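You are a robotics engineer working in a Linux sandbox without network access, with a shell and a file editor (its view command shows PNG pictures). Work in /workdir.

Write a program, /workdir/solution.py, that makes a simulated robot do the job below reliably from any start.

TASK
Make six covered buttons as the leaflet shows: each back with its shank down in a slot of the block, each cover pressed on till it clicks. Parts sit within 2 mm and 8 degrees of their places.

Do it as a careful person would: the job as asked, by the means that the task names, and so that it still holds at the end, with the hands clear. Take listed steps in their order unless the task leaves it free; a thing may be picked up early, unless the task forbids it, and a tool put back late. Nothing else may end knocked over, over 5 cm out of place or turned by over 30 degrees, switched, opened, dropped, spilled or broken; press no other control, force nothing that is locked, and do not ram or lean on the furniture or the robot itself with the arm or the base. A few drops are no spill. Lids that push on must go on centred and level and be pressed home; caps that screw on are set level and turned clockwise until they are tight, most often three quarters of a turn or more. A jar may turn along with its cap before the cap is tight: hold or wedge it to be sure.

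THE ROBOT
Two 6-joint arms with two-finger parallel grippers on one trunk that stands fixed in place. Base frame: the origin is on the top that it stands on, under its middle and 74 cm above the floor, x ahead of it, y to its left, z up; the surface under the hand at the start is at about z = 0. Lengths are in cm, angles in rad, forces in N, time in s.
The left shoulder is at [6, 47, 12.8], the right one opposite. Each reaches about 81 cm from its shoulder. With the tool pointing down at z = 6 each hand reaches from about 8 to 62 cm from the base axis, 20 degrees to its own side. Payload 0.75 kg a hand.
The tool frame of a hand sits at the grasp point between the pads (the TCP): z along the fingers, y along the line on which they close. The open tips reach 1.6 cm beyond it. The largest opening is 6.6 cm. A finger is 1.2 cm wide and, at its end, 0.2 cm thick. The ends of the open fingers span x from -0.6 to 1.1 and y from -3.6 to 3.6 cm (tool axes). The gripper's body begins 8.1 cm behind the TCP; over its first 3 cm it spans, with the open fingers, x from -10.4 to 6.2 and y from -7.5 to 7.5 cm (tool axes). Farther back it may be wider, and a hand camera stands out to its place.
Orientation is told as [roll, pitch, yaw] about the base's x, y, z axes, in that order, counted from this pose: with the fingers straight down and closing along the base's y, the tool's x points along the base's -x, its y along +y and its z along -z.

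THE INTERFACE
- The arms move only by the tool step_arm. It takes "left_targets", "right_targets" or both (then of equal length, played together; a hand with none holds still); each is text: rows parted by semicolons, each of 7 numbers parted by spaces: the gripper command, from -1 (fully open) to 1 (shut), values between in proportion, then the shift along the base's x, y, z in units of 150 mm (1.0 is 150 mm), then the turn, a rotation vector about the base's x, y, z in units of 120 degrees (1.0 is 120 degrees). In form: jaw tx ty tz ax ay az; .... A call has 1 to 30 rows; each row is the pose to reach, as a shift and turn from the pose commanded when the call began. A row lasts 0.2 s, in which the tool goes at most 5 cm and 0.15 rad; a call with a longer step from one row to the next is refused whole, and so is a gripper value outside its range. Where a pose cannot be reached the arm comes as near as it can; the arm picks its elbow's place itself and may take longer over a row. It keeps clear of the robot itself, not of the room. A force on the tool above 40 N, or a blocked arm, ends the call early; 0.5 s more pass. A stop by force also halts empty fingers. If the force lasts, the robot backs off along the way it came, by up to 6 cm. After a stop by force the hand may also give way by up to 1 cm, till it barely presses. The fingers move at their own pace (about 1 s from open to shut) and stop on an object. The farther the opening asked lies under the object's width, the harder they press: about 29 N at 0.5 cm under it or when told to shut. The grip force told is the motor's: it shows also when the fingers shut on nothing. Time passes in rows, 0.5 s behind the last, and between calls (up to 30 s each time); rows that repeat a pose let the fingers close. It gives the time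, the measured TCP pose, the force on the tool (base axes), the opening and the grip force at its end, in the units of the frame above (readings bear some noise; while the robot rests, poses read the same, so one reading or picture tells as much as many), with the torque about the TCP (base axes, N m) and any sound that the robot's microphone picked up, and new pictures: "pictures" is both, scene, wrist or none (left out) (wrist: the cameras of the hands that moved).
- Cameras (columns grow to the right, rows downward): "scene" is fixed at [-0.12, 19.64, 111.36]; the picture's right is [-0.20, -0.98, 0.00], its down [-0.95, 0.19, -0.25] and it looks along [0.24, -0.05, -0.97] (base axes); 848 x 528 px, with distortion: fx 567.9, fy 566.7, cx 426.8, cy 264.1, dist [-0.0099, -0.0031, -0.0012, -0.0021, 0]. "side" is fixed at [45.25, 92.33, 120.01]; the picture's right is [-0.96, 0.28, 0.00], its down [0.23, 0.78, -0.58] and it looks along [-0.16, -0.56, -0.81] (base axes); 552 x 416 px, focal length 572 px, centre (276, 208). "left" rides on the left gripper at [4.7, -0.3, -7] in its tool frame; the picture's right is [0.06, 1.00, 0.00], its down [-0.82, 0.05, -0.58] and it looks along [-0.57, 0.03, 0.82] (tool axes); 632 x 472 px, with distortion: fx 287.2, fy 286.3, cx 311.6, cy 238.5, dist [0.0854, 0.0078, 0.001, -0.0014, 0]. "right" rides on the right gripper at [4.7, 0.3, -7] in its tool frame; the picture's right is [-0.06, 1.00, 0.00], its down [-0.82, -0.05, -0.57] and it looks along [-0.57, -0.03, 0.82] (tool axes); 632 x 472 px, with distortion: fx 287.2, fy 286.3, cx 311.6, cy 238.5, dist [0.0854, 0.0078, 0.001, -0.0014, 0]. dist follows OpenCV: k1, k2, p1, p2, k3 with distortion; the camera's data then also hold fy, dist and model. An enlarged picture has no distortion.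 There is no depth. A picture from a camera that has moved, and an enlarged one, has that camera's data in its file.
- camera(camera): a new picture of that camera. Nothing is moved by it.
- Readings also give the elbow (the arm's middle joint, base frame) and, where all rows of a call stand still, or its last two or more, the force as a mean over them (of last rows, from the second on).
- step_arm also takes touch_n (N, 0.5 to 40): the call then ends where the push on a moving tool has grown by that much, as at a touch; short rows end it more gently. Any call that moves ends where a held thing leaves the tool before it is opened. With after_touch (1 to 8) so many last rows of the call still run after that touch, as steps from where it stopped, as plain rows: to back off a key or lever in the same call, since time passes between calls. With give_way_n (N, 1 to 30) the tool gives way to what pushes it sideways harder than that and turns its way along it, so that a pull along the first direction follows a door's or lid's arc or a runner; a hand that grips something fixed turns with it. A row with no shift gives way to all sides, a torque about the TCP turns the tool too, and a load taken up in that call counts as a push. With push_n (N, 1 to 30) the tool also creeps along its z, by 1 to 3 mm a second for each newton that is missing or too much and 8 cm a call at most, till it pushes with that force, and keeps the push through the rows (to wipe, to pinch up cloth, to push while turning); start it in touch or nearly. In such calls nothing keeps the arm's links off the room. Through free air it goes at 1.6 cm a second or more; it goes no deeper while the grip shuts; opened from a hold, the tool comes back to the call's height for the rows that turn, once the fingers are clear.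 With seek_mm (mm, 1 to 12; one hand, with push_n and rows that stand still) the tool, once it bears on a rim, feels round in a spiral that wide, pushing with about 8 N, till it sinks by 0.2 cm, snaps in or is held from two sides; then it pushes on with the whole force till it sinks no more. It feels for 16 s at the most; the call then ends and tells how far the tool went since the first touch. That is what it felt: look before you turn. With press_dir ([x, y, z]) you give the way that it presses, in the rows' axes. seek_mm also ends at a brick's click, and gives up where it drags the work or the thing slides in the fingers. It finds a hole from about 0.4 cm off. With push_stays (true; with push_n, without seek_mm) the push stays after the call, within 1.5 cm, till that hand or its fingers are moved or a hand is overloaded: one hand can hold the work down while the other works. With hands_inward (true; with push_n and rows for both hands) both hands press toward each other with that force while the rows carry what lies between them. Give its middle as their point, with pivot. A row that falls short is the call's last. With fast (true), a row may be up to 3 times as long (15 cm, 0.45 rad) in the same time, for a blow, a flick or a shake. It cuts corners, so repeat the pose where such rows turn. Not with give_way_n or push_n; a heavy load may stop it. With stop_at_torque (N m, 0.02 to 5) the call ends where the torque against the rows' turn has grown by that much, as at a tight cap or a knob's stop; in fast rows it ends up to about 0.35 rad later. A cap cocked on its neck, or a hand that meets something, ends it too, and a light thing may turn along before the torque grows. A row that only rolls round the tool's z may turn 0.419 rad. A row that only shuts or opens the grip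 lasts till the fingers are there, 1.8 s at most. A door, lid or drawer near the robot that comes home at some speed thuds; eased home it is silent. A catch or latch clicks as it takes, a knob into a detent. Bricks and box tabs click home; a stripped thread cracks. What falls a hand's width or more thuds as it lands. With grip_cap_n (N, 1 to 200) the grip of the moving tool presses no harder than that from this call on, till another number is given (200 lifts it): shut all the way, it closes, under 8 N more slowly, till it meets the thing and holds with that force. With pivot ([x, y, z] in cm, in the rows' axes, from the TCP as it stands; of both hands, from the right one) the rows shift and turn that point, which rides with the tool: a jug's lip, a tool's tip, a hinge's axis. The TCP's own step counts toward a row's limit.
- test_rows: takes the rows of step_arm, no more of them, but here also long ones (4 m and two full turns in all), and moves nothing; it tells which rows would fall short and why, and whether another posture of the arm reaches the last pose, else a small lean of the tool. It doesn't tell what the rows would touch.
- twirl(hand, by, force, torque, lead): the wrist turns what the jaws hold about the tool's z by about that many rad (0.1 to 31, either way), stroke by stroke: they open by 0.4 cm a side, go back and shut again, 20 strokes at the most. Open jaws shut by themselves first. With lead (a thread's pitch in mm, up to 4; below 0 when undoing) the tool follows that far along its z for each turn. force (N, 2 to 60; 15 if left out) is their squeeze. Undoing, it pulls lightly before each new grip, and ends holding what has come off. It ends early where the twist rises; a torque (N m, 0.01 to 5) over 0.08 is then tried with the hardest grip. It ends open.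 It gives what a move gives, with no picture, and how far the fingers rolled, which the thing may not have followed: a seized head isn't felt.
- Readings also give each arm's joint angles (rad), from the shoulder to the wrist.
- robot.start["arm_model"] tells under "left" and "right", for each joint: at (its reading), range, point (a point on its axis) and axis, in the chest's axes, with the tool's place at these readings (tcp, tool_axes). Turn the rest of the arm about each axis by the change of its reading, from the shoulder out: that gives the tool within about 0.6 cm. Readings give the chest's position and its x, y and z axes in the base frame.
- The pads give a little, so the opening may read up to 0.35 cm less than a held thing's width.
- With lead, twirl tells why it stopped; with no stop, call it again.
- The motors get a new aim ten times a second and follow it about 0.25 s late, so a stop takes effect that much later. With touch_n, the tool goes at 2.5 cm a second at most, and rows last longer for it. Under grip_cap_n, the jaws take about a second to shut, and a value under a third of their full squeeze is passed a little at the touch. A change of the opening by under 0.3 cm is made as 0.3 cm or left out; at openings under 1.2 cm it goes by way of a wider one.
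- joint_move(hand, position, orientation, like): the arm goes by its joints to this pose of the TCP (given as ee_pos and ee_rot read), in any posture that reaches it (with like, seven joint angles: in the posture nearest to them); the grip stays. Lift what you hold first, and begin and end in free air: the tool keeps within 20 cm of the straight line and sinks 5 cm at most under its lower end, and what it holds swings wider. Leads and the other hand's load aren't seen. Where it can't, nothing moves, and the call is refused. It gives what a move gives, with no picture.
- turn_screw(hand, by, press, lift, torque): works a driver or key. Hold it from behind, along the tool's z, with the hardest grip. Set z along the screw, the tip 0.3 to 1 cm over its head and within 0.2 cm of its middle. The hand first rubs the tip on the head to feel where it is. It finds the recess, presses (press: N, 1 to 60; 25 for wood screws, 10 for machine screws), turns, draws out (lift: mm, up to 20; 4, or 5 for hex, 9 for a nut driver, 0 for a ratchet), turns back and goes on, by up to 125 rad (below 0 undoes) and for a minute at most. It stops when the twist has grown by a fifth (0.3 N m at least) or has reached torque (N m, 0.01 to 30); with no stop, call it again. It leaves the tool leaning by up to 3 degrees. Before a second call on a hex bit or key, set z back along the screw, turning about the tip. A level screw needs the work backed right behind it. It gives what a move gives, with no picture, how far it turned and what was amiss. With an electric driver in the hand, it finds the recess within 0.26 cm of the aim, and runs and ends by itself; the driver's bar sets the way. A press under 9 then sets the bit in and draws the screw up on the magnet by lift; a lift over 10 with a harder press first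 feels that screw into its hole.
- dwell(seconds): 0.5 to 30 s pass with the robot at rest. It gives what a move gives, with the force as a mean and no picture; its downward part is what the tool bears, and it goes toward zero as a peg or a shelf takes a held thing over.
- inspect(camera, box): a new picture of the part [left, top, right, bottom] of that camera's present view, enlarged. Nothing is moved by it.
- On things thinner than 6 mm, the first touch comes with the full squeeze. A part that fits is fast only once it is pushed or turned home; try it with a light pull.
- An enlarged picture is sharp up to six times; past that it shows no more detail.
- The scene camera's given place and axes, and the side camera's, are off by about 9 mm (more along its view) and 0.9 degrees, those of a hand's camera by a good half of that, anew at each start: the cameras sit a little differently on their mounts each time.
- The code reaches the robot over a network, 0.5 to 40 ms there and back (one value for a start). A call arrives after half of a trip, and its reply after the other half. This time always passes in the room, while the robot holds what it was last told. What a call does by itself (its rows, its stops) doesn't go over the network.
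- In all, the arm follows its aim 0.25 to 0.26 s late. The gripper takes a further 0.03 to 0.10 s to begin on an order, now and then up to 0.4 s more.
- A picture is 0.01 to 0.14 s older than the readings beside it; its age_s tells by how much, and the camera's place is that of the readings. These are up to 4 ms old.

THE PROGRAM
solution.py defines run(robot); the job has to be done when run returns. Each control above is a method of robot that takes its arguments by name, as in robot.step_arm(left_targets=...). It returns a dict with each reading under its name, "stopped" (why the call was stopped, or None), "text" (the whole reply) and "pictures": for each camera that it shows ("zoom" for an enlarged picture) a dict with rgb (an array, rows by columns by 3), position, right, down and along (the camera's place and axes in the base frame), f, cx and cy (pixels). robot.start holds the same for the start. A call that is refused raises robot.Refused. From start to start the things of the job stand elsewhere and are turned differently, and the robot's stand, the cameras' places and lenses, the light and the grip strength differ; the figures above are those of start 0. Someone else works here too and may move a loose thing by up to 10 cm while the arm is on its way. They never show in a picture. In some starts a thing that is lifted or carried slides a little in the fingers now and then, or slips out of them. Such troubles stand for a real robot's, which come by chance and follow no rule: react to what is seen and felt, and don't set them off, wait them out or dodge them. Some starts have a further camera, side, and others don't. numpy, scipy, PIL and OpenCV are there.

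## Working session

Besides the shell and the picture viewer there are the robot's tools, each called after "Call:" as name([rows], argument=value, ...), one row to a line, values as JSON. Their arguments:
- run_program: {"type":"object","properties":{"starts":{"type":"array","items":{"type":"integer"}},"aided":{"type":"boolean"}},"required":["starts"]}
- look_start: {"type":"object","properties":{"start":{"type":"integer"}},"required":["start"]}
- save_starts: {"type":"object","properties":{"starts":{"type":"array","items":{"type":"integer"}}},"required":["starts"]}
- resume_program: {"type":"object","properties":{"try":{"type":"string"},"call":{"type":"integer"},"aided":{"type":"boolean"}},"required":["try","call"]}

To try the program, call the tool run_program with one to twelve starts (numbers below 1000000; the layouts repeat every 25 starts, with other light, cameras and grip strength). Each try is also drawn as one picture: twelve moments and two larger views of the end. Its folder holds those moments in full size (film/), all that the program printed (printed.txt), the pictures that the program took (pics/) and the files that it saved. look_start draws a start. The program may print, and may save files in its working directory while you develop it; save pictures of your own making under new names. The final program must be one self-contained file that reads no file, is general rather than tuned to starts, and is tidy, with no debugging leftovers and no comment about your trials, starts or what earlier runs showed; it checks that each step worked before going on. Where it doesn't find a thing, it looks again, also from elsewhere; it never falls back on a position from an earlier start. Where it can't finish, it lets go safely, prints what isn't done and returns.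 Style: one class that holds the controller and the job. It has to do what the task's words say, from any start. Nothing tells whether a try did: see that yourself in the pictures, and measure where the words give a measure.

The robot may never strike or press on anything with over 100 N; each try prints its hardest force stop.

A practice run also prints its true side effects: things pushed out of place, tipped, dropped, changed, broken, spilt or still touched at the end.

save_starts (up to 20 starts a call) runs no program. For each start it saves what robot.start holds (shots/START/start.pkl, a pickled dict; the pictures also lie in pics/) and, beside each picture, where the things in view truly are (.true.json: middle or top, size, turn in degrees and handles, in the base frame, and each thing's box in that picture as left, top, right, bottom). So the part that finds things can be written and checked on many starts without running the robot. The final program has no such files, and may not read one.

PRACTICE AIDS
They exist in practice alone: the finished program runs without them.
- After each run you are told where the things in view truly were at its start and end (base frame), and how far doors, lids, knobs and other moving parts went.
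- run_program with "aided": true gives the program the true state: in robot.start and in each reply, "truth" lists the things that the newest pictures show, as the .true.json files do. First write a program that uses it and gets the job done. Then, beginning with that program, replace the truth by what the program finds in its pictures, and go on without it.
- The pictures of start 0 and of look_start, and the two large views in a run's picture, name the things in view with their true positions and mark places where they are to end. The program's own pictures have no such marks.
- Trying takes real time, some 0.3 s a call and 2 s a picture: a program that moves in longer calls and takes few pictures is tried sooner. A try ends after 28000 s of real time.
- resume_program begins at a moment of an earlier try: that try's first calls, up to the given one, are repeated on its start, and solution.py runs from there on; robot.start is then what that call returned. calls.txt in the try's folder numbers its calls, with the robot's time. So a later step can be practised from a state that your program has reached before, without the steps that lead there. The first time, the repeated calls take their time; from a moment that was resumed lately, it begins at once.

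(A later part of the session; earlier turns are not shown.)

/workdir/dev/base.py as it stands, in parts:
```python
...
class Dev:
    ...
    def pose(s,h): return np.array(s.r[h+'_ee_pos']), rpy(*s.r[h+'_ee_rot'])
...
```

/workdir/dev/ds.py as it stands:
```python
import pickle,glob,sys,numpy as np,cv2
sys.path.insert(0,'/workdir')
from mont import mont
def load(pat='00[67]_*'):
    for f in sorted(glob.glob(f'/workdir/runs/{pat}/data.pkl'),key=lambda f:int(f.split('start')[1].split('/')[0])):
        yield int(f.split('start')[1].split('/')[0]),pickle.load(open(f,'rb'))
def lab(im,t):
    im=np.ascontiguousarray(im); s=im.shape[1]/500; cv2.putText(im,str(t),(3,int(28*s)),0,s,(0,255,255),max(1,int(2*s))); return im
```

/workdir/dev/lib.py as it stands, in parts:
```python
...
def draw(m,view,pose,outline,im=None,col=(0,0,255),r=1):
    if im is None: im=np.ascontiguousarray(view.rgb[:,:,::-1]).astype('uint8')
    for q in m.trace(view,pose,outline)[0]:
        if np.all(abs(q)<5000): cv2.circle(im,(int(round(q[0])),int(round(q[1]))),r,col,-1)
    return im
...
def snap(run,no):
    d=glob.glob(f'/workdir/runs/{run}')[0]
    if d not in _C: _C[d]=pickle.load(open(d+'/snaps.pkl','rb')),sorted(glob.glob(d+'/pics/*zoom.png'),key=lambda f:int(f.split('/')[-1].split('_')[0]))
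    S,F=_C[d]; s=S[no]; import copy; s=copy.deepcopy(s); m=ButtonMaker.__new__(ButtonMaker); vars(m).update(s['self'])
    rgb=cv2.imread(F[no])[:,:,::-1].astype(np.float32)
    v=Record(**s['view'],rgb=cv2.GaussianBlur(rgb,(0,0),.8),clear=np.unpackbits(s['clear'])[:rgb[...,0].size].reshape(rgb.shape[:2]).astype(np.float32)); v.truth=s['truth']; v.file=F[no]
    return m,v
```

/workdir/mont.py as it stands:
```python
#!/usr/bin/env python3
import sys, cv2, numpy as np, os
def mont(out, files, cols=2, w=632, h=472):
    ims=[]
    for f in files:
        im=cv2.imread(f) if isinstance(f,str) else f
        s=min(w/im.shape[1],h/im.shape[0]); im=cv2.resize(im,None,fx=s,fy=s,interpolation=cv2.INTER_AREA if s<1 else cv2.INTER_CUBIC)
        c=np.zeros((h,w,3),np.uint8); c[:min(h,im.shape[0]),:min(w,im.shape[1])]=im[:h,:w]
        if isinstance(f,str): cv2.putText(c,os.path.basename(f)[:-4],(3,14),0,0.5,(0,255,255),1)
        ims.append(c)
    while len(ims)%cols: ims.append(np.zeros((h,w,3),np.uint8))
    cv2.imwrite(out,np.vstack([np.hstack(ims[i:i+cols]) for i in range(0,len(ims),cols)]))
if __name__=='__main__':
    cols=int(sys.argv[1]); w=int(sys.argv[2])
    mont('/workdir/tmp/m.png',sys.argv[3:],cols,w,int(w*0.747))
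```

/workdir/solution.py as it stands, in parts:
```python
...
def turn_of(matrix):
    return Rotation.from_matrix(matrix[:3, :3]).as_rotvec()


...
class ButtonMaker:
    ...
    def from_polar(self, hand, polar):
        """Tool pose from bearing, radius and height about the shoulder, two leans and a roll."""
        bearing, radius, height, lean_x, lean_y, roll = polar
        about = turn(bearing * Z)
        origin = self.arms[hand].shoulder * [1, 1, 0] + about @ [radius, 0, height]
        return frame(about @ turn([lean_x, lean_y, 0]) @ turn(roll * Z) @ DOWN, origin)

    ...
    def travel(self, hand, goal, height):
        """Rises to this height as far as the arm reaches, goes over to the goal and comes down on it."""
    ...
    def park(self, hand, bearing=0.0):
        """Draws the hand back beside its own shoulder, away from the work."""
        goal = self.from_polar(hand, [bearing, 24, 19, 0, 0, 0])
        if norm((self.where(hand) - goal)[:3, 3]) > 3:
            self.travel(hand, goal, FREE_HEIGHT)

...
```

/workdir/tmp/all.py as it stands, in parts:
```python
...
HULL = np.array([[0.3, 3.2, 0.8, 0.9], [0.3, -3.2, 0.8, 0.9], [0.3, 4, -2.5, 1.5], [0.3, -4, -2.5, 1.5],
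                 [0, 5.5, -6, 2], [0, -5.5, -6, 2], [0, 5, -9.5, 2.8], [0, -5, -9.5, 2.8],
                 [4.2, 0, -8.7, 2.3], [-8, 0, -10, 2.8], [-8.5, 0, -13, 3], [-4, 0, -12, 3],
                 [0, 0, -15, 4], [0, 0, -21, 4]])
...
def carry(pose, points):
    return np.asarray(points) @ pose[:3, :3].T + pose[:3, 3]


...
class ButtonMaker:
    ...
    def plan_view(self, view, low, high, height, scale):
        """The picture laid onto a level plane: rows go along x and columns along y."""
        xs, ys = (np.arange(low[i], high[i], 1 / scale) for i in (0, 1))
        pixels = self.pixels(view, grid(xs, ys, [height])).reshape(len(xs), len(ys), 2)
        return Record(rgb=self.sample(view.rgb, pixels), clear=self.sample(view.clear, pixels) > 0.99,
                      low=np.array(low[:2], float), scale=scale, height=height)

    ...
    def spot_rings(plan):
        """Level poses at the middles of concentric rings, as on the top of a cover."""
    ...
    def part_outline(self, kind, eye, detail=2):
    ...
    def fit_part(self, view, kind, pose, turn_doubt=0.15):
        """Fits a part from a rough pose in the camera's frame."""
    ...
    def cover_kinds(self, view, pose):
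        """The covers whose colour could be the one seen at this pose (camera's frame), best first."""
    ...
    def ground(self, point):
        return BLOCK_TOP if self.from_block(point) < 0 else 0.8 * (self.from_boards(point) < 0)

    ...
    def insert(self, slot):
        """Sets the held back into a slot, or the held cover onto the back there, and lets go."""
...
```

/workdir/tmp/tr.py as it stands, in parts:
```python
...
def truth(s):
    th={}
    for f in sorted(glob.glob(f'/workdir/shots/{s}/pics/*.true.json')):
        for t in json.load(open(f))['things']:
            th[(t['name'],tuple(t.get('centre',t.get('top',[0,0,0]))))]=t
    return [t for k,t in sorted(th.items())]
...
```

View /workdir/tmp/m.png

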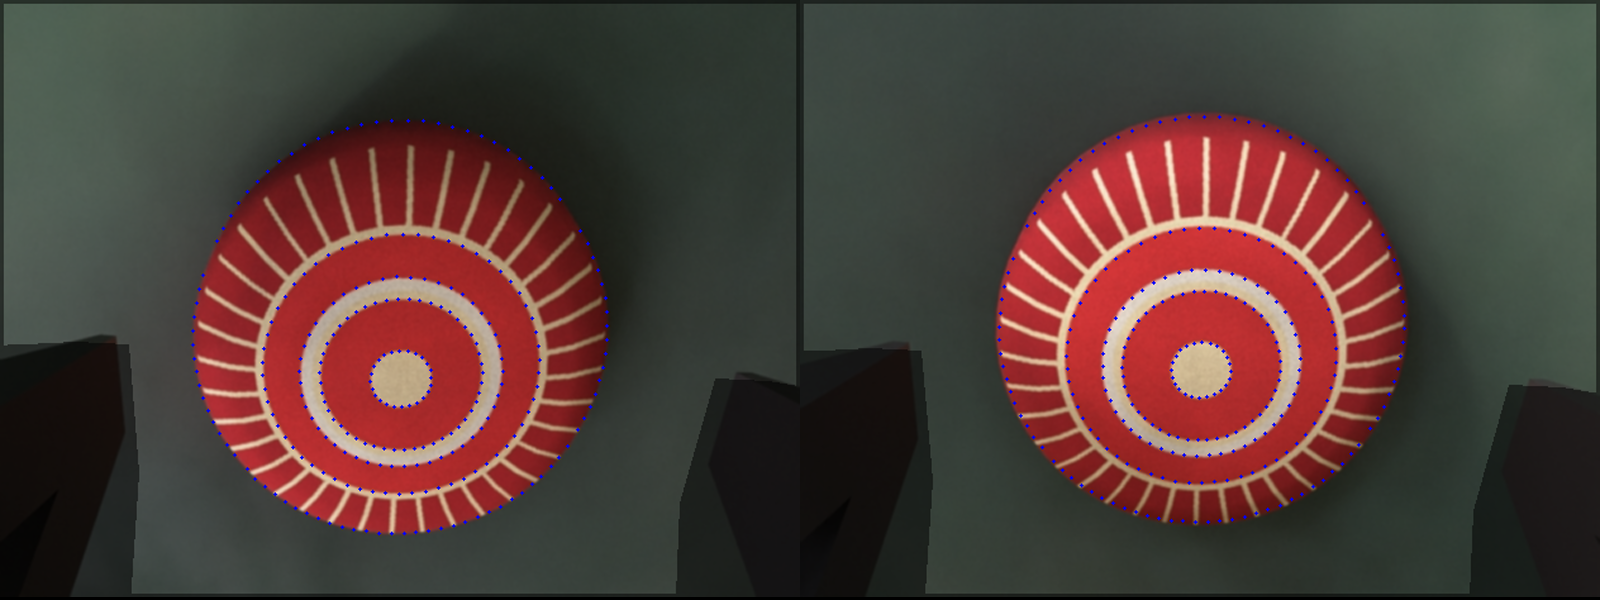

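```bash
cd /workdir && python3 - <<'E'
import sys; sys.path.insert(0,'dev')
from lib import *
from mont import mont
S=pickle.load(open('runs/013_start9/snaps.pkl','rb'))
nos=[i for i,s in enumerate(S) if s['n'] in (357,383)]
print(nos)
ims=[]
for no in nos:
    m,v=snap('013_start9',no)
    p=[p for p in m.loose if p.kind=='yellow cover'][0]
    pt=p.pose[:3,3]
    plan=m.plan_view(v,pt[:2]-8,pt[:2]+8,m.ground(pt)+1.7,12)
    sp=list(m.spot_rings(plan)); print([ (s[:3,3],m.cover_kinds(v,inv(v.pose)@s)) for s in sp])
    f=m.fit_part(v,'yellow cover',inv(v.pose)@(sp[0] if sp else p.pose)); print(f.share,f.shown,(v.pose@f.pose)[:3,3],p.pose[:3,3])
    im=draw(m,v,f.pose,m.part_outline('yellow cover',inv(f.pose)[:3,3])[::3],col=(255,0,0),r=0); ims.append(im)
mont('tmp/m.png',ims,2,900,672)
E
```

```text
[141, 155]
[(array([20.527, -6.755,  1.7  ]), [])]
0.7425291292699321 1.0 [20.558 -6.822  1.636] [19.694 -7.088  2.117]
[(array([20.559, -6.822,  1.7  ]), [])]
0.7243931173007018 1.0 [20.627 -6.822  1.53 ] [19.893 -6.989  2.178]
```

View /workdir/tmp/m.png

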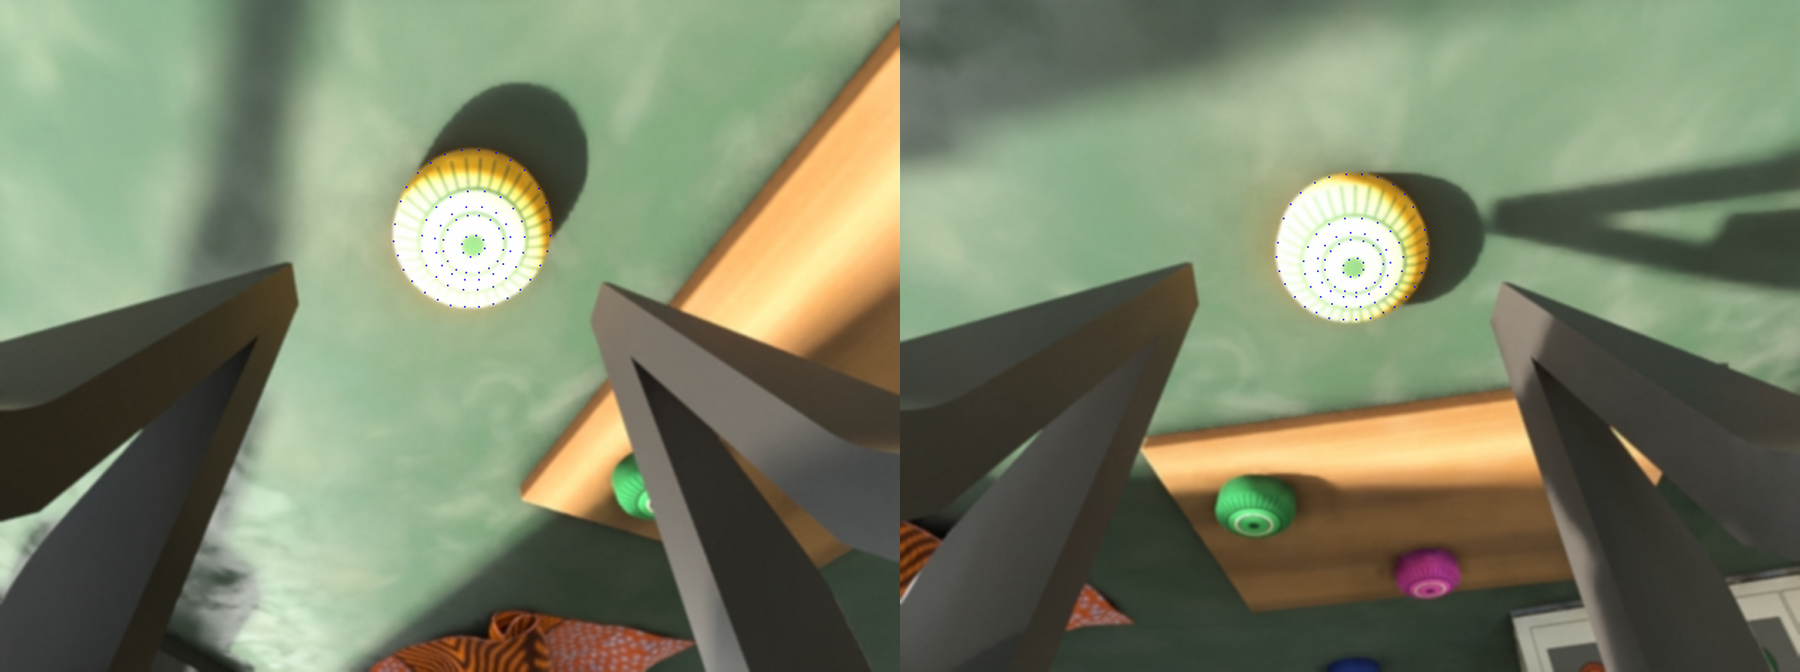

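```bash
cd /workdir && cat tmp/tr.py; python3 - <<'E'
import sys; sys.path.insert(0,'tmp')
from tr import truth
import numpy as np
L=[]
for s in range(25):
    for t in truth(s):
        if t['name'].endswith(('n back','n cover')):
            c=np.array(t['centre']); d=c[:2]-[6,47]; r=np.hypot(*d)
            if r<20: L.append((round(r,1),s,t['name'][:5],c.round(1).tolist(),round(np.arctan2(d[1],d[0]),2),t.get('tilt')))
for l in sorted(L): print(l)
E
grep -n -A30 'pick(left, large back.20.19' runs/013_start9/log.txt | cut -c1-330 | head -50
cat > dev/probe.py <<'E'

def run(robot):
    import time
    m=ButtonMaker(robot); h='left'; arm=m.arms[h]
    m.park('right'); out=[]
    for bearing in (0.25,-0.9):
        m.travel(h,m.from_polar(h,[bearing,24,12,0,0,0]),12)
        for z in (2.5,7):
          for lean in (0,0.3,-0.3,0.6):
            for roll in (0,0.8,1.57,2.4,3.0):
                aims=[m.from_polar(h,[bearing,r,z,0,lean,roll]) for r in np.arange(22,7.4,-0.5)]
                rows=[[-1,*(a[:3,3]-arm.aim[:3,3])/15,*turn_of(a@inv(arm.aim))/np.radians(120)] for a in aims]
                t=time.time()
                try:
                    o=robot.test_rows(left_targets=';'.join(' '.join(f'{v:.5f}' for v in r) for r in rows))
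                    out.append(f"{bearing} {z} {lean} {roll} {time.time()-t:.1f}s {o.get('left hand would fall short')}")
                except robot.Refused as e: out.append(f'{bearing} {z} {lean} {roll} {e}')
    open('out.txt','w').write('\n'.join(out))
E
cat src/*.py dev/probe.py > solution.py
```

```text
import json,glob,sys
def truth(s):
    th={}
    for f in sorted(glob.glob(f'/workdir/shots/{s}/pics/*.true.json')):
        for t in json.load(open(f))['things']:
            th[(t['name'],tuple(t.get('centre',t.get('top',[0,0,0]))))]=t
    return [t for k,t in sorted(th.items())]
if __name__=='__main__':
  for s in range(25):
    out=[]
    for t in truth(s):
        if 'size' not in t: out.append(str(t)); continue
        n=''.join(w[:2] for w in t['name'].split() if w!='button')
        out.append(f"{n}({t['centre'][0]:.0f},{t['centre'][1]:.0f}" + (f",y{t['yaw']:.0f}" if 'cover' not in t['name'] and 'n back' not in t['name'] else '')+(f",T{t['tilt']} z{t['centre'][2]}" if t['tilt'] else '')+")")
    print(s,' '.join(out))
(np.float64(13.8), 19, 'large', [19.6, 44.7, 0.8], np.float64(-0.17), 0)
(np.float64(14.3), 9, 'large', [19.9, 50.3, 0.8], np.float64(0.23), 0)
(np.float64(14.8), 20, 'small', [16.6, 36.7, 0.8], np.float64(-0.77), 0)
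(np.float64(14.9), 6, 'small', [14.9, 35.1, 0.8], np.float64(-0.93), 0)
(np.float64(15.2), 21, 'large', [11.2, 32.7, 0.8], np.float64(-1.22), 0)
(np.float64(15.4), 20, 'small', [21.1, 49.8, 0.8], np.float64(0.18), 0)
(np.float64(16.3), 7, 'large', [8.6, 30.9, 0.8], np.float64(-1.41), 0)
(np.float64(16.3), 12, 'large', [22.1, 49.5, 1.6], np.float64(0.15), 0)
(np.float64(16.7), 23, 'small', [22.0, 51.7, 0.8], np.float64(0.29), 0)
(np.float64(16.8), 6, 'large', [21.1, 39.7, 1.6], np.float64(-0.45), 0)
(np.float64(17.4), 18, 'large', [19.9, 36.5, 0.8], np.float64(-0.65), 0)
(np.float64(17.6), 23, 'large', [19.5, 35.7, 0.8], np.float64(-0.7), 0)
(np.float64(18.1), 16, 'small', [20.8, 36.6, 1.6], np.float64(-0.61), 0)
(np.float64(18.4), 12, 'small', [17.4, 32.6, 0.8], np.float64(-0.9), 0)
(np.float64(18.8), 10, 'small', [23.4, 54.1, 0.8], np.float64(0.39), 0)
(np.float64(18.8), 22, 'small', [20.0, 34.5, 0.8], np.float64(-0.73), 0)
(np.float64(19.2), 13, 'small', [24.9, 43.8, 1.5], np.float64(-0.17), 31)
(np.float64(19.8), 1, 'small', [19.4, 32.4, 0.8], np.float64(-0.83), 0)
(np.float64(19.8), 21, 'small', [22.9, 36.7, 0.8], np.float64(-0.55), 0)
58:44  pick(left, large back[20.19 50.57  1.8 ]t0y125m0.79) @82s
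59-44   plan_grasp(left, large back[20.19 50.57  1.8 ]t0y125m0.79) -> (0.82, [20.49 50.42  2.6 ]t0y-25) 
60-46   glance(left, [20.19 50.57  1.8 ], 8) -> (large back[19.98 49.9   1.49]t1y124m0.86) 
61-46   plan_grasp(left, large back[19.98 49.9   1.49]t1y124m0.86) -> (0.82, [20.29 49.75  2.28]t1y-26) 
62-47     ! {'left hand out of reach, approached as far as the arm can': "row 6 (row 6: the arm would meet the robot's body; short by 1.2 cm and 0.0 rad)"}
63-48   refit(pic20, large back, [19.98 49.9   1.49]t1y124) -> [19.99 49.97  1.43]t2y124 
64-49     ! {'left hand out of reach, approached as far as the arm can': "row 1 (row 1: the arm would meet the robot's body; short by 0.4 cm and 0.0 rad)"}
65-50     ! {'left hand out of reach, approached as far as the arm can': "row 1 (row 1: the arm would meet the robot's body; short by 0.6 cm and 0.0 rad)"}
66-51     ! {'left hand out of reach, approached as far as the arm can': "row 1 (row 1: the arm would meet the robot's body; short by 0.6 cm and 0.0 rad)"}
67-52     ! {'left hand out of reach, approached as far as the arm can': "row 1 (row 1: the arm would meet the robot's body; short by 0.8 cm and 0.0 rad)"}
68-53     ! {'left hand out of reach, approached as far as the arm can': "row 1 (row 1: the arm would meet the robot's body; short by 1.8 cm and 0.07 rad)"}
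69-53   nudge(left, [ 0.1   0.06 -2.03]) ->  [20.23 49.76  4.59]t1y-26
70-54     ! {'left hand out of reach, approached as far as the arm can': "row 1 (row 1: the arm would meet the robot's body; short by 2.0 cm and 0.07 rad)"}
71-54   nudge(left, [ 0.06  0.05 -1.89]) ->  [20.23 49.76  4.59]t1y-26
72-55     ! {'left hand out of reach, approached as far as the arm can': "row 1 (row 1: the arm would meet the robot's body; short by 1.9 cm and 0.07 rad)"}
73-55   nudge(left, [ 0.06  0.05 -1.89]) ->  [20.23 49.76  4.59]t1y-26
74-56   nudge(left, [ 0.06  0.05 -0.  ]) ->  [20.26 49.83  4.46]t1y-26
75:56   pick(left, large back[20.19 50.57  1.8 ]t0y125m0.79) SETBACK the fingers do not get down beside the large back
76-56 survey() @92s
77-59  fit_block(pic21, [33.75 19.5   2.  ]t0y-0, 0.90) -> share 0.82 shown 1.00 [33.88 19.57  2.22]t1y0 
78-59  fit_block(pic21, [33.75 19.5   2.  ]t0y0, 0.90) -> share 0.82 shown 1.00 [33.88 19.57  2.22]t1y0 
79-59  fit_block(pic21, [33.75 26.25  2.  ]t0y-0, 0.90) -> share 0.47 shown 1.00 [33.94 26.43  2.95]t2y0 
80-59  fit_block(pic21, [33.75 26.25  2.  ]t0y0, 0.90) -> share 0.47 shown 1.00 [33.96 26.45  3.11]t3y0 
81-59  fit_block(pic21, [33.75 12.25  2.  ]t0y-0, 0.90) -> share 0.49 shown 1.00 [33.84 12.7   1.64]t2y0 
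82-59  fit_block(pic21, [33.75 12.25  2.  ]t0y0, 0.90) -> share 0.49 shown 1.00 [33.84 12.7   1.65]t2y0 
83-59  fit_block(pic21, [27.25 19.5   2.  ]t0y-0, 0.90) -> share 0.17 shown 1.00 [27.31 19.49  1.61]t3y1 
84-59  fit_block(pic21, [27.25 19.5   2.  ]t0y0, 0.90) -> share 0.17 shown 1.00 [27.31 19.49  1.61]t3y1 
85-59  fit_block(pic21, [40.5 19.5  2. ]t0y-0, 0.90) -> share 0.23 shown 1.00 [41.23 20.04  5.57]t10y3 
86-59  fit_block(pic21, [40.5 19.5  2. ]t0y0, 0.90) -> share 0.23 shown 1.00 [41.24 20.05  5.7 ]t10y3 
87-59  fit_block(pic21, [27.25 12.5   2.  ]t0y-0, 0.90) -> share 0.10 shown 1.00 [27.21 12.48  0.9 ]t3y1 
88-59  fit_block(pic21, [27.25 12.5   2.  ]t0y0, 0.90) -> share 0.10 shown 1.00 [27.2  12.47  0.85]t3y1 
89-59  fit_block(pic21, [27.25 26.25  2.  ]t0y-0, 0.90) -> share 0.09 shown 1.00 [27.3  26.51  2.7 ]t6y1 
90-59  fit_block(pic21, [27.25 26.25  2.  ]t0y0, 0.90) -> share 0.09 shown 1.00 [27.3  26.48  2.68]t6y1 
91-59  fit_block(pic21, [40.5  26.25  2.  ]t0y-0, 0.90) -> share 0.15 shown 0.98 [40.59 26.7   3.21]t3y3 
92-59  fit_block(pic21, [40.5  26.25  2.  ]t0y0, 0.90) -> share 0.15 shown 0.98 [40.6  26.71  3.26]t3y3 
93-66 survey() ->  (blue cover[ 56.81 -15.37   1.8 ]t0y0m0.89, orange cover[19.99  9.74  1.8 ]t0y-2m0.88, red cover[19.54  1.33  1.8 ]t0y-3m0.81, small back[37.75 51.62  1.8 ]t0y90m0.80, small back[30.3  62.62  1.8 ]t0y61m0.79, large back[20.2  50.57  1.8 ]t0y125m0.79, large back[27.23 54.9   1.8 ]t0y134m0.78, pink cover[39.21 -
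94-66 do_step(large back, 1) @107s
95-66  plan_grasp(left, large back[27.23 54.9   1.8 ]t0y134m0.78) -> (0.11, [27.46 54.66  2.6 ]t0y-46) 
96-66  plan_grasp(right, large back[27.23 54.9   1.8 ]t0y134m0.78) -> (inf, None) 
97-66  pick(left, large back[27.23 54.9   1.8 ]t0y134m0.78) @108s
98-66   plan_grasp(left, large back[27.23 54.9   1.8 ]t0y134m0.78) -> (0.11, [27.46 54.66  2.6 ]t0y-46) 
99-68   glance(left, [27.23 54.9   1.8 ], 8) -> (small back[30.96 61.96  1.63]t0y64m0.94, large back[20.53 49.82  1.59]t1y123m0.91, large back[27.87 54.1   2.35]t30y135m0.76) 
100-68   plan_grasp(left, large back[27.87 54.1   2.35]t30y135m0.76) -> (0.34, [27.76 54.15  3.2 ]t30y-45) 
101-70   refit(pic30, large back, [27.87 54.1   2.35]t30y135) -> [28.12 54.19  2.45]t26y133 
102-73   nudge(left, [-0.01  0.11  0.04]) ->  [28.04 54.09  3.29]t25y-47
103-74   nudge(left, [0.03 0.11 0.02]) ->  [27.99 54.2   3.29]t25y-47
104-75   nudge(left, [0.07 0.02 0.02]) ->  [28.04 54.25  3.31]t25y-46
105-76   set_gap(left, 0) ->  3.84 [28.07 54.24  3.33]t25y-47 room 5.2
--
158:105  pick(left, large back[20.19 50.57  1.8 ]t0y125m0.78) @161s
```

Call:
run_program(starts=[9], aided=true)

```text
start 9: the program ran to its end; ended at 13 s after 83 calls; force stops 0; side effects: none; picture: runs/014_start9/film.png
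truly, at the start (base frame, cm): large button back middle [19.9, 50.3, 0.8], turned 34.0 degrees; large button back middle [37.7, 44.0, 1.6], turned 0.0 degrees; large button back middle [27.3, 54.3, 1.6], turned -136.0 degrees; small button back middle [37.7, 51.2, 1.6], turned 0.0 degrees; small button back middle [50.0, 54.7, 0.8], turned 74.0 degrees; small button back middle [30.2, 62.5, 0.8], turned -26.0 degrees; blue button cover middle [56.5, -16.1, 0.7], turned 62.0 degrees; yellow button cover middle [24.3, -24.5, 0.7], turned -76.0 degrees; red button cover middle [19.2, 0.8, 0.7], turned -64.0 degrees; green button cover middle [30.4, -14.4, 1.5], turned -95.0 degrees; pink button cover middle [39.0, -8.0, 1.5], turned -95.0 degrees; orange button cover middle [19.6, 9.2, 0.7], turned 2.0 degrees; orange neckerchief middle [36.4, -42.4, 2.0], its own corners [[34.7, -55.5, 0.1], [40.9, -42.5, 0.1], [42.8, -28.0, 0.1], [24.0, -40.4, 0.1]], 24% lying open; back board middle [33.7, 44.0, 0.8], turned -90.0 degrees; button block middle [33.7, 19.0, 1.0], turned -90.0 degrees; button leaflet middle [57.6, 18.3, 13.3], turned -87.0 degrees
truly, at the end (base frame, cm): large button back middle [19.9, 50.3, 0.8], turned 34.0 degrees; large button back middle [37.7, 44.0, 1.6], turned 0.0 degrees; large button back middle [27.3, 54.3, 1.6], turned -136.0 degrees; small button back middle [37.7, 51.2, 1.6], turned 0.0 degrees; small button back middle [50.0, 54.7, 0.8], turned 74.0 degrees; small button back middle [30.2, 62.5, 0.8], turned -26.0 degrees; blue button cover middle [56.5, -16.1, 0.7], turned 62.0 degrees; yellow button cover middle [24.3, -24.5, 0.7], turned -76.0 degrees; red button cover middle [19.2, 0.8, 0.7], turned -64.0 degrees; green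 button cover middle [30.4, -14.4, 1.5], turned -95.0 degrees; pink button cover middle [39.0, -8.0, 1.5], turned -95.0 degrees; orange button cover middle [19.6, 9.2, 0.7], turned 2.0 degrees; button block middle [33.7, 19.0, 1.0], turned -90.0 degrees; orange neckerchief middle [36.4, -42.4, 2.0], its own corners [[34.7, -55.5, 0.1], [40.9, -42.5, 0.1], [42.8, -28.0, 0.1], [24.0, -40.4, 0.1]], 24% lying open; back board middle [33.7, 44.0, 0.8], turned -90.0 degrees; button leaflet middle [57.6, 18.3, 13.3], turned -87.0 degrees
```

```bash
cd /workdir && cut -c1-150 runs/014_start9/out.txt | sed 's/the arm would meet the robot.s body/BODY/' | head -3;  python3 - <<'E'
import re
for l in open('/workdir/runs/014_start9/out.txt'):
    p=l.split(); m=re.search(r'rows? (\d+)',l); why=re.findall(r'row \d+: ([^;]*);',l)
    print(*p[:4], '|', 22.5-0.5*int(m.group(1)) if m else None, set(w[-14:] for w in why), end='   ' if p[3]!='3.0' else '\n')
E
```

```text
0.25 2.5 0 0 0.6s row 18, 19, 20, 21, 22, 23, 24, 25, 26, 27, 28, 29, 30 (row 18: BODY; short by 0.6 cm and 0.0 rad; no
0.25 2.5 0 0.8 0.2s row 10, 11, 12, 13, 14, 15, 16, 17, 18, 19, 20, 21, 22, 23, 24, 25, 26, 27, 28, 29, 30 (row 10: the arm would meet the robot's bod
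0.25 2.5 0 1.57 0.2s row 11, 12, 13, 14, 15, 16, 17, 18, 19, 20, 21, 22, 23, 24, 25, 26, 27, 28, 29, 30 (row 11: BODY; 
0.25 2.5 0 0 | 13.5 {"e robot's body"}   0.25 2.5 0 0.8 | 17.5 {"e robot's body"}   0.25 2.5 0 1.57 | 17.0 {"e robot's body"}   0.25 2.5 0 2.4 | 16.0 {"e robot's body"}   0.25 2.5 0 3.0 | 13.5 {"e robot's body"}
0.25 2.5 0.3 0 | 12.0 {"e robot's body"}   0.25 2.5 0.3 0.8 | 15.5 {"e robot's body"}   0.25 2.5 0.3 1.57 | 15.5 {"e robot's body"}   0.25 2.5 0.3 2.4 | 14.0 {"e robot's body"}   0.25 2.5 0.3 3.0 | 11.0 {"e robot's body"}
0.25 2.5 -0.3 0 | 19.0 {"e robot's body"}   0.25 2.5 -0.3 0.8 | 19.0 {"e robot's body"}   0.25 2.5 -0.3 1.57 | 21.0 {"e robot's body"}   0.25 2.5 -0.3 2.4 | 17.5 {"e robot's body"}   0.25 2.5 -0.3 3.0 | 20.0 {"e robot's body"}
0.25 2.5 0.6 0 | 12.0 {"e robot's body"}   0.25 2.5 0.6 0.8 | 14.5 {"e robot's body"}   0.25 2.5 0.6 1.57 | 15.0 {"e robot's body"}   0.25 2.5 0.6 2.4 | 13.0 {"e robot's body"}   0.25 2.5 0.6 3.0 | 11.0 {"e robot's body"}
0.25 7 0 0 | 12.0 {"e robot's body"}   0.25 7 0 0.8 | 15.5 {"e robot's body"}   0.25 7 0 1.57 | 16.0 {"e robot's body"}   0.25 7 0 2.4 | 14.0 {"e robot's body"}   0.25 7 0 3.0 | 11.5 {"e robot's body"}
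0.25 7 0.3 0 | 12.0 {"e robot's body"}   0.25 7 0.3 0.8 | 14.5 {"e robot's body"}   0.25 7 0.3 1.57 | 15.0 {"e robot's body"}   0.25 7 0.3 2.4 | 13.0 {"e robot's body"}   0.25 7 0.3 3.0 | 11.0 {"e robot's body"}
0.25 7 -0.3 0 | 12.5 {"e robot's body"}   0.25 7 -0.3 0.8 | 16.5 {"e robot's body"}   0.25 7 -0.3 1.57 | 17.0 {"e robot's body"}   0.25 7 -0.3 2.4 | 15.0 {"e robot's body"}   0.25 7 -0.3 3.0 | 15.5 {"e robot's body"}
0.25 7 0.6 0 | 12.5 {"e robot's body"}   0.25 7 0.6 0.8 | 14.5 {"e robot's body"}   0.25 7 0.6 1.57 | 15.0 {"e robot's body"}   0.25 7 0.6 2.4 | 13.0 {"e robot's body"}   0.25 7 0.6 3.0 | 11.5 {"e robot's body"}
-0.9 2.5 0 0 | 13.5 {"e robot's body"}   -0.9 2.5 0 0.8 | 17.5 {"e robot's body"}   -0.9 2.5 0 1.57 | 17.0 {"e robot's body"}   -0.9 2.5 0 2.4 | 15.5 {"e robot's body"}   -0.9 2.5 0 3.0 | 13.5 {"e robot's body"}
-0.9 2.5 0.3 0 | 12.0 {"e robot's body"}   -0.9 2.5 0.3 0.8 | 15.5 {"e robot's body"}   -0.9 2.5 0.3 1.57 | 15.5 {"e robot's body"}   -0.9 2.5 0.3 2.4 | 14.0 {"e robot's body"}   -0.9 2.5 0.3 3.0 | 11.0 {"e robot's body"}
-0.9 2.5 -0.3 0 | 18.5 {"e robot's body"}   -0.9 2.5 -0.3 0.8 | 19.0 {"e robot's body"}   -0.9 2.5 -0.3 1.57 | 20.5 {"e robot's body"}   -0.9 2.5 -0.3 2.4 | 17.0 {"e robot's body"}   -0.9 2.5 -0.3 3.0 | 20.0 {"e robot's body"}
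-0.9 2.5 0.6 0 | 12.0 {"e robot's body"}   -0.9 2.5 0.6 0.8 | 14.5 {"e robot's body"}   -0.9 2.5 0.6 1.57 | 15.0 {"e robot's body"}   -0.9 2.5 0.6 2.4 | 13.0 {"e robot's body"}   -0.9 2.5 0.6 3.0 | 11.0 {"e robot's body"}
-0.9 7 0 0 | 12.0 {"e robot's body"}   -0.9 7 0 0.8 | 15.0 {"e robot's body"}   -0.9 7 0 1.57 | 15.5 {"e robot's body"}   -0.9 7 0 2.4 | 13.5 {"e robot's body"}   -0.9 7 0 3.0 | 11.5 {"e robot's body"}
-0.9 7 0.3 0 | 12.0 {"e robot's body"}   -0.9 7 0.3 0.8 | 14.5 {"e robot's body"}   -0.9 7 0.3 1.57 | 15.0 {"e robot's body"}   -0.9 7 0.3 2.4 | 13.0 {"e robot's body"}   -0.9 7 0.3 3.0 | 11.0 {"e robot's body"}
-0.9 7 -0.3 0 | 12.5 {"e robot's body"}   -0.9 7 -0.3 0.8 | 16.5 {"e robot's body"}   -0.9 7 -0.3 1.57 | 17.0 {"e robot's body"}   -0.9 7 -0.3 2.4 | 15.0 {"e robot's body"}   -0.9 7 -0.3 3.0 | 15.5 {"e robot's body"}
-0.9 7 0.6 0 | 12.5 {"e robot's body"}   -0.9 7 0.6 0.8 | 14.5 {"e robot's body"}   -0.9 7 0.6 1.57 | 15.0 {"e robot's body"}   -0.9 7 0.6 2.4 | 13.0 {"e robot's body"}   -0.9 7 0.6 3.0 | 11.5 {"e robot's body"}
```

```bash
cd /workdir && python3 - <<'E'
import sys,re; sys.path.insert(0,'dev')
from lib import *
m,v=snap('013_start9',20)
D=[]
for l in open('/workdir/runs/014_start9/out.txt'):
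    p=l.split(); r=22.5-0.5*int(re.search(r'rows? (\d+)',l).group(1)); sh=float(re.search(r'short by ([\d.]+)',l).group(1))
    b,z,lean,roll=map(float,p[:4])
    if b<0: continue
    D.append((b,r+0.6,z,lean,roll))
    P=m.from_polar('left',[b,r+0.6,z,0,lean,roll]); balls=carry(P,HULL[:,:3]); d=norm(balls[:,:2]-[6,47],axis=1)-HULL[:,3]
    i=np.argsort(d)[:2]
    print(z,lean,roll,r,sh,[(int(k),round(d[k],1).item(),round(balls[k,2],1).item()) for k in i])
E
```

```text
2.5 0.0 0.0 13.5 0.6 [(8, 7.6, 11.2), (12, 10.1, 17.5)]
2.5 0.0 0.8 17.5 0.3 [(6, 12.1, 12.0), (4, 12.7, 8.5)]
2.5 0.0 1.57 17.0 0.6 [(6, 9.8, 12.0), (4, 10.1, 8.5)]
2.5 0.0 2.4 16.0 0.4 [(10, 8.8, 15.5), (9, 9.2, 12.5)]
2.5 0.0 3.0 13.5 0.7 [(10, 2.8, 15.5), (9, 3.5, 12.5)]
2.5 0.3 0.0 12.0 0.5 [(8, 8.9, 12.1), (0, 11.6, 1.8)]
2.5 0.3 0.8 15.5 0.5 [(4, 12.6, 9.4), (2, 12.6, 5.8)]
2.5 0.3 1.57 15.5 0.7 [(4, 10.6, 9.9), (6, 11.3, 13.1)]
2.5 0.3 2.4 14.0 0.5 [(9, 10.3, 13.8), (10, 10.7, 16.8)]
2.5 0.3 3.0 11.0 0.8 [(9, 4.3, 14.4), (10, 4.5, 17.4)]
2.5 -0.3 0.0 19.0 0.6 [(13, 9.4, 22.6), (8, 10.7, 9.6)]
2.5 -0.3 0.8 19.0 0.8 [(13, 9.4, 22.6), (6, 11.0, 10.5)]
2.5 -0.3 1.57 21.0 0.3 [(6, 11.2, 10.1), (13, 11.4, 22.6)]
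2.5 -0.3 2.4 17.5 0.8 [(10, 7.1, 13.1), (13, 7.9, 22.6)]
2.5 -0.3 3.0 20.0 0.4 [(10, 5.8, 12.4), (9, 7.3, 9.7)]
2.5 0.6 0.0 12.0 0.5 [(1, 11.4, 2.0), (0, 11.4, 2.0)]
2.5 0.6 0.8 14.5 0.8 [(0, 11.8, 3.3), (2, 12.7, 6.3)]
2.5 0.6 1.57 15.0 0.5 [(0, 11.6, 3.6), (2, 12.2, 6.8)]
2.5 0.6 2.4 13.0 0.4 [(0, 10.9, 2.9), (2, 11.8, 6.0)]
2.5 0.6 3.0 11.0 0.5 [(9, 8.0, 15.2), (10, 9.1, 18.0)]
7.0 0.0 0.0 12.0 0.7 [(8, 6.1, 15.7), (12, 8.6, 22.0)]
7.0 0.0 0.8 15.5 0.5 [(6, 10.2, 16.5), (4, 10.7, 13.0)]
7.0 0.0 1.57 16.0 0.3 [(6, 8.8, 16.5), (4, 9.1, 13.0)]
7.0 0.0 2.4 14.0 0.5 [(10, 7.1, 20.0), (9, 7.4, 17.0)]
7.0 0.0 3.0 11.5 0.7 [(10, 0.9, 20.0), (9, 1.5, 17.0)]
7.0 0.3 0.0 12.0 0.8 [(8, 8.9, 16.6), (0, 11.6, 6.3)]
7.0 0.3 0.8 14.5 0.7 [(2, 11.7, 10.3), (4, 11.7, 13.9)]
7.0 0.3 1.57 15.0 0.6 [(4, 10.1, 14.4), (6, 10.8, 17.6)]
7.0 0.3 2.4 13.0 0.7 [(9, 9.4, 18.3), (10, 9.8, 21.3)]
7.0 0.3 3.0 11.0 0.8 [(9, 4.3, 18.9), (10, 4.5, 21.9)]
7.0 -0.3 0.0 12.5 0.6 [(13, 2.9, 27.1), (8, 4.2, 14.1)]
7.0 -0.3 0.8 16.5 0.7 [(13, 6.9, 27.1), (6, 8.6, 15.0)]
7.0 -0.3 1.57 17.0 0.7 [(6, 7.2, 14.6), (13, 7.4, 27.1)]
7.0 -0.3 2.4 15.0 0.8 [(10, 5.1, 17.6), (13, 5.4, 27.1)]
7.0 -0.3 3.0 15.5 0.6 [(10, 1.4, 16.9), (9, 2.9, 14.2)]
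7.0 0.6 0.0 12.5 0.7 [(1, 11.9, 6.5), (0, 11.9, 6.5)]
7.0 0.6 0.8 14.5 0.8 [(0, 11.8, 7.8), (2, 12.7, 10.8)]
7.0 0.6 1.57 15.0 0.5 [(0, 11.6, 8.1), (2, 12.2, 11.3)]
7.0 0.6 2.4 13.0 0.6 [(0, 10.9, 7.4), (2, 11.8, 10.5)]
7.0 0.6 3.0 11.5 0.8 [(9, 8.5, 19.7), (10, 9.6, 22.5)]
```

```bash
cd /workdir && grep -h 'check_slot.*->' runs/013_start*/log.txt | awk '{$1="";print}' | cut -c13-110 | paste - - | column -t -s$'\t' | head -40; grep -h -A12 ' press(' runs/013_start3/log.txt | grep -v fit_ | cut -c1-140 | head -40
```

```text
214  press(red cover, 2, 0.06) @347s
215   set_gap(left, 0) ->  0.0 [37.44  6.67  9.22]t1y-45 room 10.5
218   nudge(left, [ 0.01  0.09 -0.88], 4) ->  [37.2   6.91  5.21]t1y-45
220     ! {'heard': 'snap'}
223  check_slot(red cover, 2) @361s
225   track_block(pic53) ->  [33.85 14.11  2.  ]t0y-0 [ 0.    0.   -0.09] [ 0.28  0.18 -4.89] held None
225   refit(pic53, red cover, [36.91  7.29  3.5 ]t0y-0) -> [36.93  7.28  3.46]t1y-0 
225  check_slot(red cover, 2) -> -0.04 TRUE [36.8, 7.2, 2.8] 0
225 do_step(yellow cover, 1) @364s
225  plan_grasp(left, yellow cover[20.36 17.62  1.8 ]t0y10m0.81) -> (0.00, [20.51 17.32  2.2 ]t0y-65) 
225  plan_grasp(right, yellow cover[20.36 17.62  1.8 ]t0y10m0.81) -> (2.58, [20.27 17.37  2.21]t26y70) 
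225  pick(left, yellow cover[20.36 17.62  1.8 ]t0y10m0.81) @364s
--
249  press(yellow cover, 1, 0.10) @398s
250   set_gap(left, 0) ->  0.0 [37.22 13.65  9.39]t2y-46 room 10.1
253   nudge(left, [-0.04  0.04 -1.  ], 4) ->  [37.04 13.77  5.2 ]t0y-45
255     ! {'heard': 'snap'}
258  check_slot(yellow cover, 1) @412s
260   track_block(pic59) ->  [33.77 14.12  2.  ]t0y-0 [ 0.    0.   -0.06] [ 0.19  0.45 -4.89] held None
260   refit(pic59, yellow cover, [36.87 14.1   3.5 ]t0y-0) -> [36.9  14.09  3.45]t1y-0 
260  check_slot(yellow cover, 1) -> -0.05 TRUE [36.8, 14.0, 2.8] 0
260 do_step(blue cover, 0) @414s
260  plan_grasp(left, blue cover[ 58.77 -13.43   1.28]t1y0m0.92) -> (inf, None) 
260  plan_grasp(right, blue cover[ 58.77 -13.43   1.28]t1y0m0.92) -> (2.39, [ 58.59 -14.11   1.52]t18y-105) 
260  pick(right, blue cover[ 58.77 -13.43   1.28]t1y0m0.92) @415s
--
303  press(blue cover, 0, 0.09) @493s
304   set_gap(left, 0) ->  0.0 [37.14 20.5   9.12]t2y-46 room 9.5
306   nudge(left, [ 0.15  0.07 -0.96], 4) ->  [36.95 20.81  5.12]t0y-45
307     ! {'heard': 'snap'}
310  check_slot(blue cover, 0) @506s
312   track_block(pic67) ->  [33.69 14.2   2.  ]t0y-0 [ 0.    0.   -0.03] [ 0.3   0.71 -4.9 ] held None
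312   refit(pic67, blue cover, [36.84 20.98  3.5 ]t0y-0) -> [36.85 21.    3.49]t1y-0 
312  check_slot(blue cover, 0) -> -0.01 TRUE [36.8, 20.8, 2.8] 0
312 do_step(orange cover, 5) @508s
312  plan_grasp(left, orange cover[40.12 -3.31  1.8 ]t0y-2m0.82) -> (6.60, [40.18 -3.43  2.23]t9y-62) 
312  plan_grasp(right, orange cover[40.12 -3.31  1.8 ]t0y-2m0.82) -> (3.57, [40.36 -3.09  2.2 ]t0y43) 
312  pick(right, orange cover[40.12 -3.31  1.8 ]t0y-2m0.82) @508s
--
361  press(orange cover, 5, 0.06) @584sbash: column: command not found
```

```bash
cd /workdir && for s in 3 4 9; do grep -h 'check_slot.*->' runs/013_start$s/log.txt | sed -E 's/.*check_slot\((.).* (.).*, (.)\) -> *([^ ]*).*/\1\2\3 \4/' | tr '\n' ';'; echo; done; cat runs/013_start3/printed.txt;  sed -n '195,214p' runs/013_start3/log.txt | cut -c1-170
```

```text
lb2 -0.01;lb1 0.02;lb0 0.00;sb5 -0.01;sb4 0.03;sb3 0.02;rc2 0.06;rc2 -0.04;yc1 0.10;yc1 -0.05;bc0 0.09;bc0 -0.01;oc5 0.06;oc5 -0.12;pc4 0.03;pc4 -0.11;gc3 0.07;gc3 0.00;
lb2 -0.00;lb1 0.03;lb0 -0.00;sb5 0.01;sb4 -0.04;sb3 0.01;rc2 0.06;rc2 -0.08;yc1 0.10;yc1 -0.05;bc0 0.08;bc0 -0.01;oc5 0.10;oc5 -0.06;pc4 0.01;pc4 -0.14;gc3 0.05;gc3 -0.03;
lb2 0.03;lb1 0.04;sb5 0.00;sb4 0.03;sb3 -0.06;rc2 0.09;rc2 -0.06;yc1 0.12;yc1 0.01;oc5 -0.06;oc5 -0.09;pc4 0.04;pc4 -0.11;gc3 -0.05;gc3 0.19;
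All six buttons are made.
786 s real, 92 pictures
166 do_step(red cover, 2) @273s
166  plan_grasp(left, red cover[ 17.88 -24.67   1.8 ]t0y0m0.90) -> (inf, None) 
166  plan_grasp(right, red cover[ 17.88 -24.67   1.8 ]t0y0m0.90) -> (0.00, [ 18.05 -24.38   2.2 ]t0y60) 
166  pick(right, red cover[ 17.88 -24.67   1.8 ]t0y0m0.90) @273s
167   plan_grasp(right, red cover[ 17.88 -24.67   1.8 ]t0y0m0.90) -> (0.00, [ 18.05 -24.38   2.2 ]t0y60) 
169   glance(right, [ 17.88 -24.67   1.8 ], 8) -> (red cover[ 17.44 -24.23   1.22]t1y-0m0.97) 
169   plan_grasp(right, red cover[ 17.44 -24.23   1.22]t1y-0m0.97) -> (0.06, [ 17.61 -23.95   1.62]t1y60) 
171   refit(pic47, red cover, [ 17.44 -24.23   1.22]t1y-0) -> [ 17.51 -24.29   1.22]t0y-0 
174   nudge(right, [ 0.07 -0.09  0.05]) ->  [ 17.65 -24.03   1.56]t0y59
175   set_gap(right, 0) ->  4.3 [ 17.67 -24.04   1.56]t0y59 room 4.0
176  lay_down(right) @287s
179   nudge(right, [-0.   -0.   -0.35], 2) ->  [13.59 -8.14  2.3 ]t1y89
180   nudge(right, [-0.   -0.   -0.35], 2) ->  [13.59 -8.23  1.96]t1y89
181   nudge(right, [-0.   -0.   -0.35], 2) ->  [13.56 -8.25  1.61]t1y89
182   nudge(right, [-0.   -0.   -0.35], 2) ->  [13.56 -8.25  1.61]t1y89
183   set_gap(right, 5.70) ->  5.64 [13.   -8.26  1.56]t2y89 room 3.1
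184  plan_grasp(left, red cover[13.57 -8.56  1.28]t1y30m1.00) -> (0.05, [13.57 -8.88  1.68]t1y-90) 
184  pick(left, red cover[13.57 -8.56  1.28]t1y30m1.00) @299s
186   plan_grasp(left, red cover[13.57 -8.56  1.28]t1y30m1.00) -> (0.05, [13.57 -8.88  1.68]t1y-90) 
189   glance(left, [13.57 -8.56  1.28], 8) -> (red cover[13.94 -8.8   1.38]t1y-1m0.95) 
```

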